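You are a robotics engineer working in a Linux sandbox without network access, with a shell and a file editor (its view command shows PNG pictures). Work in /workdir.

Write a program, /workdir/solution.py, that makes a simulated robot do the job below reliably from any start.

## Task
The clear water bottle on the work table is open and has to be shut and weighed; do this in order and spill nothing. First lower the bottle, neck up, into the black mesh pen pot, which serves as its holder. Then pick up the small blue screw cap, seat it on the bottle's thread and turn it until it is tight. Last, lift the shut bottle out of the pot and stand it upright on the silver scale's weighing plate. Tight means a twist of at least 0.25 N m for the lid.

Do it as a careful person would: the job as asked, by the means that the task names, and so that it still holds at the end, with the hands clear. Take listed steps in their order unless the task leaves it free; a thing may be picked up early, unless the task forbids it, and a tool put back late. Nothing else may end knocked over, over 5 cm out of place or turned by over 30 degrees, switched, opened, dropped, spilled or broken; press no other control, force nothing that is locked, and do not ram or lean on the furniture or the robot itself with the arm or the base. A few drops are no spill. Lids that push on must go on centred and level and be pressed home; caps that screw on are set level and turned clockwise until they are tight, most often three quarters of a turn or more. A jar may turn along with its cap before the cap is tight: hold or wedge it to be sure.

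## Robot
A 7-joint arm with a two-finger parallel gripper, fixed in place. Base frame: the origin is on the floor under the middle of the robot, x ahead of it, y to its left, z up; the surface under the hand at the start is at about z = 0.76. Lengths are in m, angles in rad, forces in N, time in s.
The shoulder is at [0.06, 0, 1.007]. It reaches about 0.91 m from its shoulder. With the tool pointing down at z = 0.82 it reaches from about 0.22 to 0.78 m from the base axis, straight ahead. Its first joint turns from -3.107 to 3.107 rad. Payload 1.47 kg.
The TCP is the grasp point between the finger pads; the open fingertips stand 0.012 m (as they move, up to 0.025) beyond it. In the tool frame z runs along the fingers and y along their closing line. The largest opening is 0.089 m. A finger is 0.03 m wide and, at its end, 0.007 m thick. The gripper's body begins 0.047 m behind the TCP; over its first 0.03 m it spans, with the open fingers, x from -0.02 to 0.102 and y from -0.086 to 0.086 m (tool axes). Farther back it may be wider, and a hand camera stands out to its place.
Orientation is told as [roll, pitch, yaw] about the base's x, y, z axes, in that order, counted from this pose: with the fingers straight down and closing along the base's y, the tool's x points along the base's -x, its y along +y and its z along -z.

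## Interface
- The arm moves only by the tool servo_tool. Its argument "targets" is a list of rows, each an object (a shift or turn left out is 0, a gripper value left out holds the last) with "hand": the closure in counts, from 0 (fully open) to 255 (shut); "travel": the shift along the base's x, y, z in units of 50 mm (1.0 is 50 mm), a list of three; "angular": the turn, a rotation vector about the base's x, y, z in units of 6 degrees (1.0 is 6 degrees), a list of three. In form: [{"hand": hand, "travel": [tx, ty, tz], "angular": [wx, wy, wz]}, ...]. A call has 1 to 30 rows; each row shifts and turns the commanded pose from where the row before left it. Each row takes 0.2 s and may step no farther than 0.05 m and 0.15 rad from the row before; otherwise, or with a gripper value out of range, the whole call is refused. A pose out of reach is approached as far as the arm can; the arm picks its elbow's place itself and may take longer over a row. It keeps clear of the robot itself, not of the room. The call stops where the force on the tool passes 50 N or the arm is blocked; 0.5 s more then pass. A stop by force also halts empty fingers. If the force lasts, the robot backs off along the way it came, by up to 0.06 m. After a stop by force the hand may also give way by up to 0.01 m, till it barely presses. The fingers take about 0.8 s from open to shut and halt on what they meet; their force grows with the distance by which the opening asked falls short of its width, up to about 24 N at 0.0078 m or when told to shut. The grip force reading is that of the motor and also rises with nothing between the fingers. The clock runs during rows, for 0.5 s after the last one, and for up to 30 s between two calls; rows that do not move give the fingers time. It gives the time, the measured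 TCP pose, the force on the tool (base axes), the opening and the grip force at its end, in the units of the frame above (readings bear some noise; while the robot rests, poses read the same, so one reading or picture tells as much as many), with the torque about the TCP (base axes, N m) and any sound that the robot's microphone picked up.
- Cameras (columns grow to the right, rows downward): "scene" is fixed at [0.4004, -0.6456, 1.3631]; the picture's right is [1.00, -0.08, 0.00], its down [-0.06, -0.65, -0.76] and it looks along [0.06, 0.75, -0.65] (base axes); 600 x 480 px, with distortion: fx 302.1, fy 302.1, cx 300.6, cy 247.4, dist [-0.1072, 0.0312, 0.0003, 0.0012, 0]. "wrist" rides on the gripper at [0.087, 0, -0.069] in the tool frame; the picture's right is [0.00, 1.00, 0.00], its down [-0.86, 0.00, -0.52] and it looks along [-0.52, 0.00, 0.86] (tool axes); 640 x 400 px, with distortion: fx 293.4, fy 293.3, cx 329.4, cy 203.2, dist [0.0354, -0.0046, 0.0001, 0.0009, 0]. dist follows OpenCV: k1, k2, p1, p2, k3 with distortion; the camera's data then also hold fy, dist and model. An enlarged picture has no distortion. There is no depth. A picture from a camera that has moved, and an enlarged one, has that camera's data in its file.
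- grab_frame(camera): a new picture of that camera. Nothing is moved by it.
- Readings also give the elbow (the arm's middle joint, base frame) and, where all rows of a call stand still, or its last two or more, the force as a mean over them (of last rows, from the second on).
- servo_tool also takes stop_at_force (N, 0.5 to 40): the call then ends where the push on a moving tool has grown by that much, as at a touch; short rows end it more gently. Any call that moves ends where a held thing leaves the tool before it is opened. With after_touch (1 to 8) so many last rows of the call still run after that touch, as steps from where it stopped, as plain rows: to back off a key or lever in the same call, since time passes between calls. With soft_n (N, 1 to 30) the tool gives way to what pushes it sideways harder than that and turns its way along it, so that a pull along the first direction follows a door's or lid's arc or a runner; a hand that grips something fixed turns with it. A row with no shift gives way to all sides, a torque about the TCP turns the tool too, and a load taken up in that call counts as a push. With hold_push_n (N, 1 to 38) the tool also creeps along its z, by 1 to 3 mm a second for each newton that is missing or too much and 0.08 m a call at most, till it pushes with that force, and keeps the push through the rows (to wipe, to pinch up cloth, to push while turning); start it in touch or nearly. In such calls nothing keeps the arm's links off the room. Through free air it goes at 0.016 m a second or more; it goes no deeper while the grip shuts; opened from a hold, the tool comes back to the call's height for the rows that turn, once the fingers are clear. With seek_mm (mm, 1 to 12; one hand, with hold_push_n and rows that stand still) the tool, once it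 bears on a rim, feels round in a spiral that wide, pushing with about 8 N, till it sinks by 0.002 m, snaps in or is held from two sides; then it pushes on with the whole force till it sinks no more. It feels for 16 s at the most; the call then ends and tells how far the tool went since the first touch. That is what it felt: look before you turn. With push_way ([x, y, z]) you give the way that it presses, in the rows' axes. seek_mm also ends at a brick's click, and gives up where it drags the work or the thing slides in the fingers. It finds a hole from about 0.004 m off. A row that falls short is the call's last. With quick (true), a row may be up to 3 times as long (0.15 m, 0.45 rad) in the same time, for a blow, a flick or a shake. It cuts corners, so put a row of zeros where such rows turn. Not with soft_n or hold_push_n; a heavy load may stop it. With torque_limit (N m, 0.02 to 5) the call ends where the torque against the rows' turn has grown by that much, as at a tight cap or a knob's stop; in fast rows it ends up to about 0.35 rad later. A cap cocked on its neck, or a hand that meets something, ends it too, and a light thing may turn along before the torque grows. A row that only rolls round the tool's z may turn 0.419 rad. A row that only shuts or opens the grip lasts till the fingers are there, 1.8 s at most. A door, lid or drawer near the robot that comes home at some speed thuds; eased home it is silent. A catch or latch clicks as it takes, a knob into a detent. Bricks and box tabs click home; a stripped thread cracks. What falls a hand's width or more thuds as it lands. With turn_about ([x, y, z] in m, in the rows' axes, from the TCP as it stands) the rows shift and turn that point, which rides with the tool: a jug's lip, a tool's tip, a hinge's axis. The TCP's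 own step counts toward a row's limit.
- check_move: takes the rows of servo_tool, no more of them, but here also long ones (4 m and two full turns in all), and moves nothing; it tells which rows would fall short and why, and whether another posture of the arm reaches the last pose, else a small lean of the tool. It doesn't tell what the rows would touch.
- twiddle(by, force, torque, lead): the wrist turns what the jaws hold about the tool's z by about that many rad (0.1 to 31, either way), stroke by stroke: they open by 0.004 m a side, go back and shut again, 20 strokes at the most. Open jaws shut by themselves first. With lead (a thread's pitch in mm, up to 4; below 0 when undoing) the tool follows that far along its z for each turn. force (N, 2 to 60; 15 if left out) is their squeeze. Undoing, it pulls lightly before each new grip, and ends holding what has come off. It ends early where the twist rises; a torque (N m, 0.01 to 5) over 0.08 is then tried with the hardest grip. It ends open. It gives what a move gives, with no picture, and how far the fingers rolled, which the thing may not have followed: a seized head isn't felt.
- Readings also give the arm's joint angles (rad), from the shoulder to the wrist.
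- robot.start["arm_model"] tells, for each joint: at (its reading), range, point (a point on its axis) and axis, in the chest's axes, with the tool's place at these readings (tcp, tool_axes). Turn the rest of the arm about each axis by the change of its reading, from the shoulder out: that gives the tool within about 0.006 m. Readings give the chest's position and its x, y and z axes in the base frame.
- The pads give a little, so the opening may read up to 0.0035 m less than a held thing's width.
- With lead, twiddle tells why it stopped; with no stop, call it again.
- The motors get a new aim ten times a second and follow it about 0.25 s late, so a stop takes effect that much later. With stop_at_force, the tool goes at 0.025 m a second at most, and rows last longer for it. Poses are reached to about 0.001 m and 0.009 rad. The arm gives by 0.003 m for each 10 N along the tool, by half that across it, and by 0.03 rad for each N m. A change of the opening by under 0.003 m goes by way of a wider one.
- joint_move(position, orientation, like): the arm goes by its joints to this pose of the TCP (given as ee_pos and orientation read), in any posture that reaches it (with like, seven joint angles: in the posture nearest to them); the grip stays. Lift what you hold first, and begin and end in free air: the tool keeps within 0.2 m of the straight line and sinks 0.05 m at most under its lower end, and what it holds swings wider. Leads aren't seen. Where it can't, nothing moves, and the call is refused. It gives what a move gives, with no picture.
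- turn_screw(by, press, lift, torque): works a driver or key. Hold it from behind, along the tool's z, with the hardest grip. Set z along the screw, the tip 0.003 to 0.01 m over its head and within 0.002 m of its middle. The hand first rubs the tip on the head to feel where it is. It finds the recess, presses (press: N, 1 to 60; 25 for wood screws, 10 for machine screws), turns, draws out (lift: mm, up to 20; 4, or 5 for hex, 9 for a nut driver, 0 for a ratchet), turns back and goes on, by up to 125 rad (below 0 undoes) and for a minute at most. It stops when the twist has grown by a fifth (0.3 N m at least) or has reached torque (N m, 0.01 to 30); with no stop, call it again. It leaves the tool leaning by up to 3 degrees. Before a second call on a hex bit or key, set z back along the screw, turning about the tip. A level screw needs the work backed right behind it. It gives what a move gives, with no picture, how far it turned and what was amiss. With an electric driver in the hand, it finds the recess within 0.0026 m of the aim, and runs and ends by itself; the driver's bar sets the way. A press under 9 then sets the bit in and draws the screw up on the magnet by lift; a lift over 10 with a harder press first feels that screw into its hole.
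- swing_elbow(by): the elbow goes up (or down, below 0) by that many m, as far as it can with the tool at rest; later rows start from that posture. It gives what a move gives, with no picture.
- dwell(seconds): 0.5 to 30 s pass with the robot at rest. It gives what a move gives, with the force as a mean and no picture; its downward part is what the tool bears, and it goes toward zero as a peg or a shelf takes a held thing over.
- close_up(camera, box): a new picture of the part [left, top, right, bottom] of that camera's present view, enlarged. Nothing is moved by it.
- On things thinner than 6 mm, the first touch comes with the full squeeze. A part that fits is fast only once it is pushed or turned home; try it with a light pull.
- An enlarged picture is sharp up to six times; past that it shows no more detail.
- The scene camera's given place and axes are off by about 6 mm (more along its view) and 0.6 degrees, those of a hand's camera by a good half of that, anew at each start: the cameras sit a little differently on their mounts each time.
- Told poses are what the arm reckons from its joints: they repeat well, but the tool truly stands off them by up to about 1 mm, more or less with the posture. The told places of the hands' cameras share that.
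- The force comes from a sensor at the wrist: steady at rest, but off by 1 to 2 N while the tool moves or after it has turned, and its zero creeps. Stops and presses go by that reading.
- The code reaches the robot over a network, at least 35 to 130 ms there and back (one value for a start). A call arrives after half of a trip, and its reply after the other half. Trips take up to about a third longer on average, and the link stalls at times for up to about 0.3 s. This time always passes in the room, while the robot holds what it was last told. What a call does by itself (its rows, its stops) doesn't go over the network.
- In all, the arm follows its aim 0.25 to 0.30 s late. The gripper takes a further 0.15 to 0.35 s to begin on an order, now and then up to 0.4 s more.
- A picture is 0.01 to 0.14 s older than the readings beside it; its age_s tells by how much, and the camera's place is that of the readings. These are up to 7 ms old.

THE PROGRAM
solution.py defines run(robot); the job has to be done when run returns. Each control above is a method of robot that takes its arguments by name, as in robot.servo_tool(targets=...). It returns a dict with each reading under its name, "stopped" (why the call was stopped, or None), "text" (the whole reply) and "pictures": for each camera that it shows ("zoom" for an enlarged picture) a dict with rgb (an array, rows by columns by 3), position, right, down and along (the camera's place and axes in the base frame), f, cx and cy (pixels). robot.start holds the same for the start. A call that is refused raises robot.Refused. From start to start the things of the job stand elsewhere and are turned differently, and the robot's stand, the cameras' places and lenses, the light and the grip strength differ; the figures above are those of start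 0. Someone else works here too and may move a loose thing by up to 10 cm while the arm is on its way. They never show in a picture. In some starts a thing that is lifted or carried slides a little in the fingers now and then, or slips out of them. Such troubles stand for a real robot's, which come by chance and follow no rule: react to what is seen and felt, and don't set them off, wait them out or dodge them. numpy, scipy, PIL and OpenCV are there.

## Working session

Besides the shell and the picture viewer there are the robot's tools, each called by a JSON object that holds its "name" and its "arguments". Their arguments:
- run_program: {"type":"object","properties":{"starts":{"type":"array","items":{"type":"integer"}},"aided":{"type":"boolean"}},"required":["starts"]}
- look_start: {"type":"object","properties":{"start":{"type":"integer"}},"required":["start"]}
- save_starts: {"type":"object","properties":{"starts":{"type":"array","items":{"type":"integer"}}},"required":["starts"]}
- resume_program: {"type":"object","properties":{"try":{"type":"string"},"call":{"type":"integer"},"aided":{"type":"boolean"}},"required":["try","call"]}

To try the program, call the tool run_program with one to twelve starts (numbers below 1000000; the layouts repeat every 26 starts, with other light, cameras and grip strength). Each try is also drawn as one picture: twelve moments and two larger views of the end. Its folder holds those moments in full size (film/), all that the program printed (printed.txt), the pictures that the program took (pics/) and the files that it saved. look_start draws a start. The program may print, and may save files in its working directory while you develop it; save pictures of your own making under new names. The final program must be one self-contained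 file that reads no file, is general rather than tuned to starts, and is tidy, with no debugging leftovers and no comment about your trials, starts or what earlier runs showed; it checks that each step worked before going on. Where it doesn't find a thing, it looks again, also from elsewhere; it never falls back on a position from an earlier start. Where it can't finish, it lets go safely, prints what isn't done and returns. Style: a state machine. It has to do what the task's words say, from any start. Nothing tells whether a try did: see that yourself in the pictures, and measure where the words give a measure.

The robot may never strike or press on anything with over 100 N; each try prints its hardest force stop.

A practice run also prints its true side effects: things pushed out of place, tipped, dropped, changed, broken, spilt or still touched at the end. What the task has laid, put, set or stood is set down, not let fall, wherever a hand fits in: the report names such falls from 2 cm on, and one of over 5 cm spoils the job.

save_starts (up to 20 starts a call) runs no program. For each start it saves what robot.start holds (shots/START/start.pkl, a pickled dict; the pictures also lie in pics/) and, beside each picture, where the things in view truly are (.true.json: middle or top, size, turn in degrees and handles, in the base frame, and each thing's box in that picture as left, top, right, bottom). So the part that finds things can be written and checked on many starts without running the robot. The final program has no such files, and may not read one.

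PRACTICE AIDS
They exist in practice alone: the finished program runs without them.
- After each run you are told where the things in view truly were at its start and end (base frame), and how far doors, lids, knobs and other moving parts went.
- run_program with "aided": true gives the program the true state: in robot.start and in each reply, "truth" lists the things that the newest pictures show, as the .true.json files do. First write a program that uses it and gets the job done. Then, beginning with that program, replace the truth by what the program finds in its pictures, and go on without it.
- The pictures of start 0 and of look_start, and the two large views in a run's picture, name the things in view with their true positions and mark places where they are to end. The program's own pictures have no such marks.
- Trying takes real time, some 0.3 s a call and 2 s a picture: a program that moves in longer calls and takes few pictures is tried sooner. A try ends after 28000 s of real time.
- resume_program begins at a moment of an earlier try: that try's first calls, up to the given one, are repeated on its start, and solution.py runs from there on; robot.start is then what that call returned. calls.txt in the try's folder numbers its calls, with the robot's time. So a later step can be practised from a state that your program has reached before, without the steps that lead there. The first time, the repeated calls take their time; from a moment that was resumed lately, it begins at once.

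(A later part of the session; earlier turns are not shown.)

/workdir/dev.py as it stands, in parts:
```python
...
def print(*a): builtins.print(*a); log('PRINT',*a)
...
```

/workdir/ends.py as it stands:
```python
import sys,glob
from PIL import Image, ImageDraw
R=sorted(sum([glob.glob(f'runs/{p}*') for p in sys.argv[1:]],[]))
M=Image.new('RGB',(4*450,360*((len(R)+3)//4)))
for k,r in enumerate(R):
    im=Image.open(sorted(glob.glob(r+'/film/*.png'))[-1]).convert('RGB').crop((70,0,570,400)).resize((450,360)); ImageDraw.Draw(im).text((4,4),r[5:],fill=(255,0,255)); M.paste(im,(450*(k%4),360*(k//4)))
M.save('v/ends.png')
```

```bash
cd /workdir; cmp solution.py final_v9.py && echo same; python ends.py 065; python - <<'E'
from PIL import Image
import glob
F=sorted(glob.glob('runs/065_start6019/pics/*wrist.png'))
print([f.split('/')[-1] for f in F])
E
awk '{printf "%s:%s:%s ",$1,$2,substr($4,1,5)}' runs/065_start6019/calls.txt | cut -c1-1200
```

```text
same
['000_wrist.png', '003_wrist.png', '005_wrist.png', '008_wrist.png', '010_wrist.png', '013_wrist.png', '016_wrist.png', '021_wrist.png', '025_wrist.png', '028_wrist.png', '032_wrist.png', '036_wrist.png', '039_wrist.png', '042_wrist.png', '046_wrist.png', '062_wrist.png', '064_wrist.png', '067_wrist.png', '070_wrist.png', '073_wrist.png', '085_wrist.png', '096_wrist.png', '098_wrist.png', '100_wrist.png', '105_wrist.png', '111_wrist.png', '118_wrist.png', '120_wrist.png', '153_wrist.png', '173_wrist.png', '176_wrist.png', '188_wrist.png', '197_wrist.png', '200_wrist.png']
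1:5.4:joint 2:5.5:grab_ 3:8.5:servo 4:8.5:grab_ 5:12.3:servo 6:12.4:grab_ 7:15.5:servo 8:15.5:grab_ 9:20.4:servo 10:20.4:grab_ 11:25.6:servo 12:25.7:grab_ 13:25.8:close 14:25.9:close 15:26.0:close 16:28.0:servo 17:28.0:grab_ 18:28.1:close 19:31.1:servo 20:31.2:grab_ 21:31.2:close 22:32.5:servo 23:32.5:grab_ 24:32.6:close 25:36.6:servo 26:36.6:grab_ 27:36.7:close 28:42.5:servo 29:42.6:grab_ 30:42.7:close 31:45.9:servo 32:45.9:grab_ 33:46.0:close 34:47.0:servo 35:47.1:grab_ 36:47.2:close 37:49.0:servo 38:49.0:grab_ 39:49.1:close 40:50.9:servo 41:52.9:servo 42:53.9:dwell 43:55.3:servo 44:56.6:servo 45:57.7:dwell 46:60.1:servo 47:61.7:servo 48:63.0:servo 49:64.6:servo 50:67.1:joint 51:67.2:grab_ 52:70.0:servo 53:70.1:grab_ 54:73.9:servo 55:73.9:grab_ 56:80.0:servo 57:80.0:grab_ 58:80.1:close 59:81.5:servo 60:81.5:grab_ 61:81.6:close 62:82.6:servo 63:84.6:servo 64:85.7:dwell 65:87.2:servo 66:88.4:servo 67:89.5:dwell 68:92.1:servo 69:94.2:servo 70:94.3:grab_ 71:94.3:close 72:96.6:servo 73:102.1:servo 74:103.2:servo 75:104.5:servo 76:106.1:servo 77:107.6:servo 78:109.6:servo 79:109.6:grab_ 80:109.7:close 81:109.8:grab_ 82:111.4:servo 83:111.5:grab_ 84:111.6:close 85:113.2:servo 86:115.2:s
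```

View /workdir/v/ends.png

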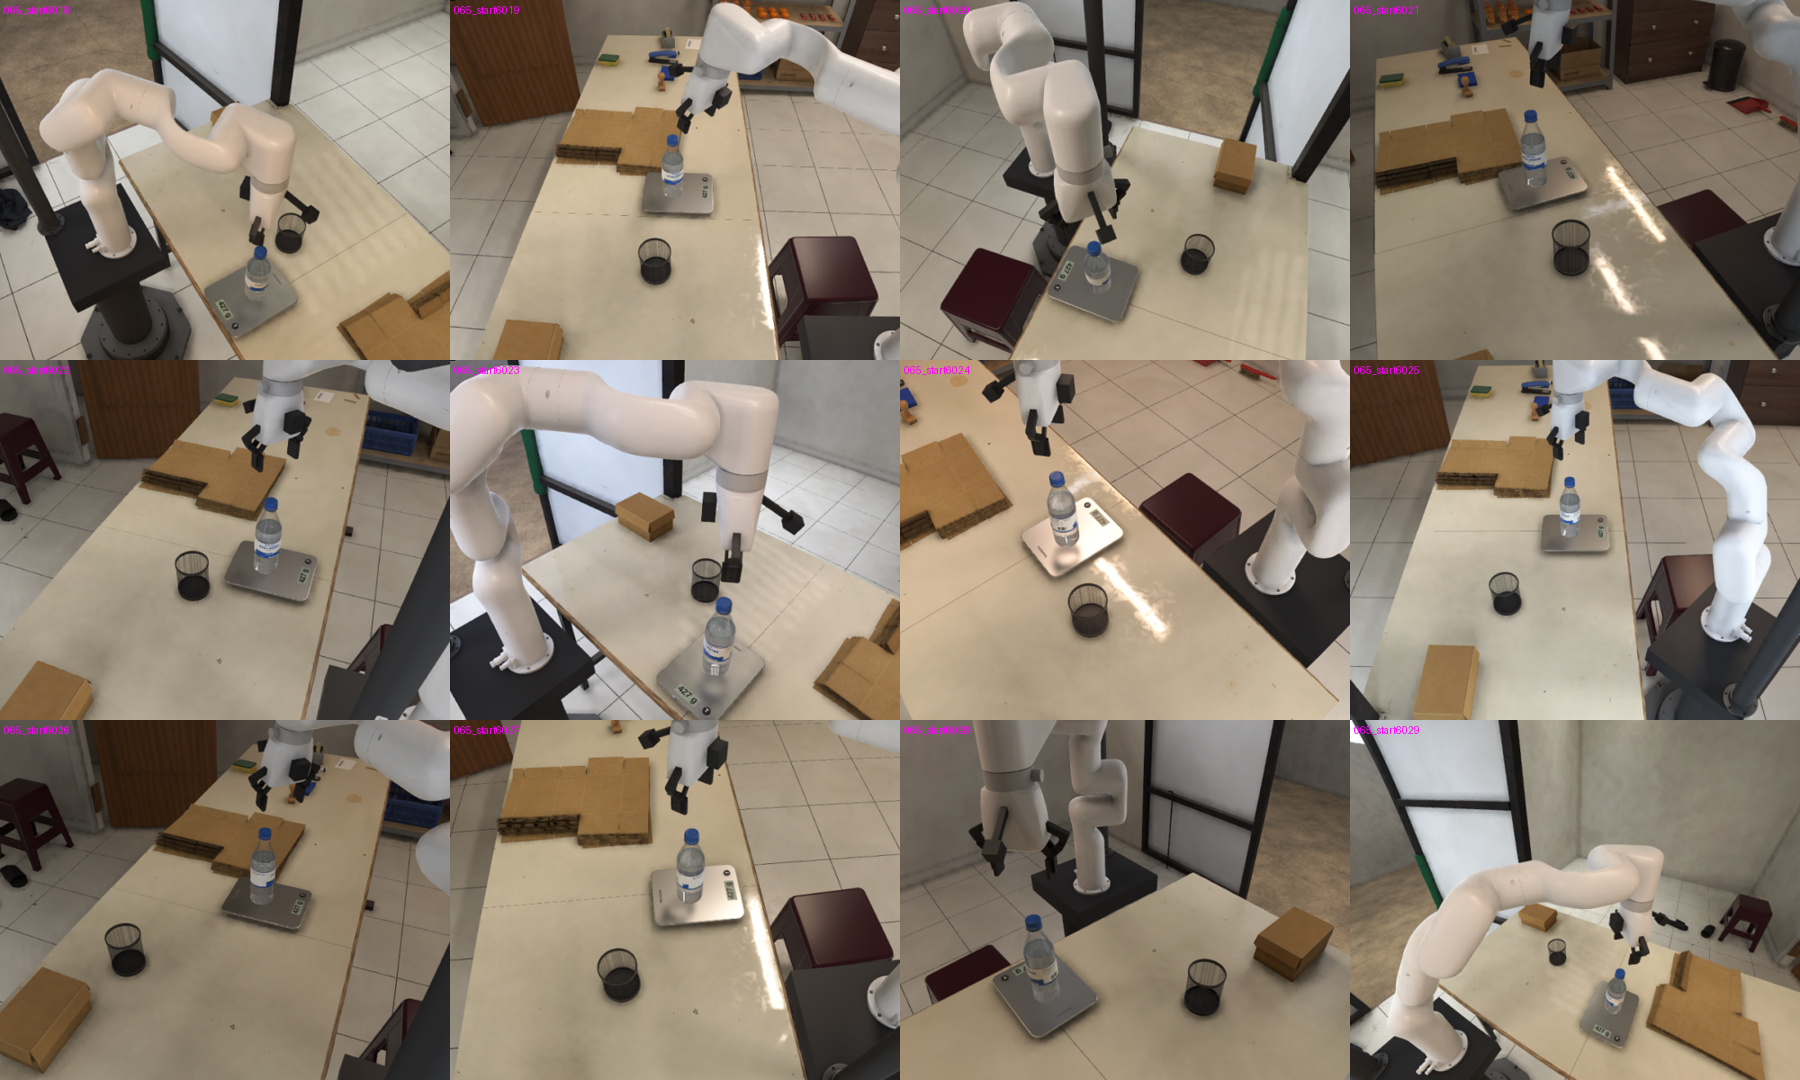

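View /workdir/runs/065_start6019/film.png

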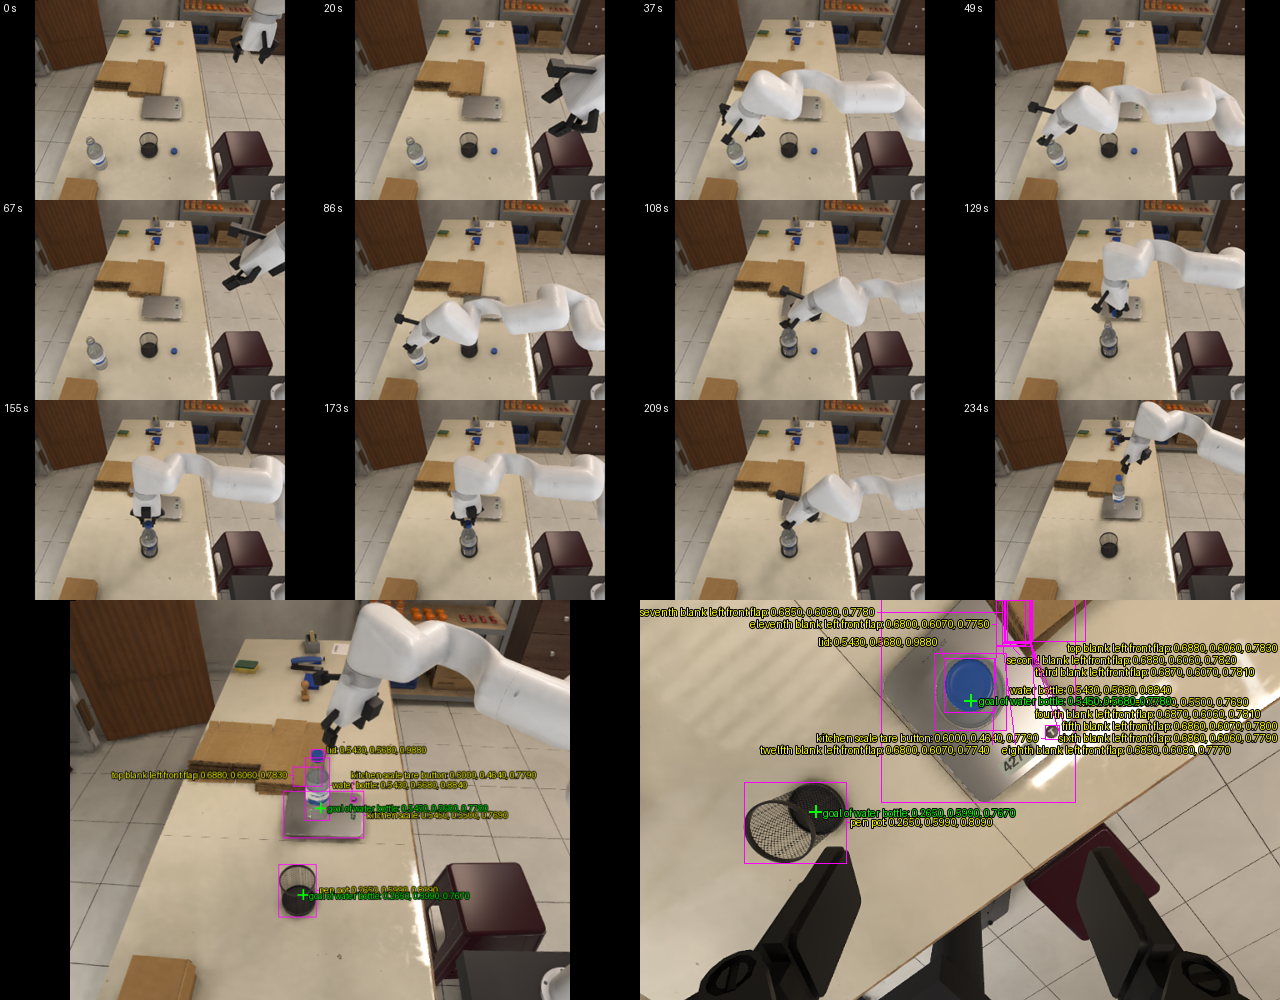

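```bash
cd /workdir && cmp solution.py final_v9.py && echo same && python3 -c "import ast;ast.parse(open('solution.py').read());print('parses')" && wc -l solution.py && grep -nE "open\(|pickle|truth|imwrite|\.save\(|json" solution.py | head
```

```text
same
parses
1248 solution.py
```

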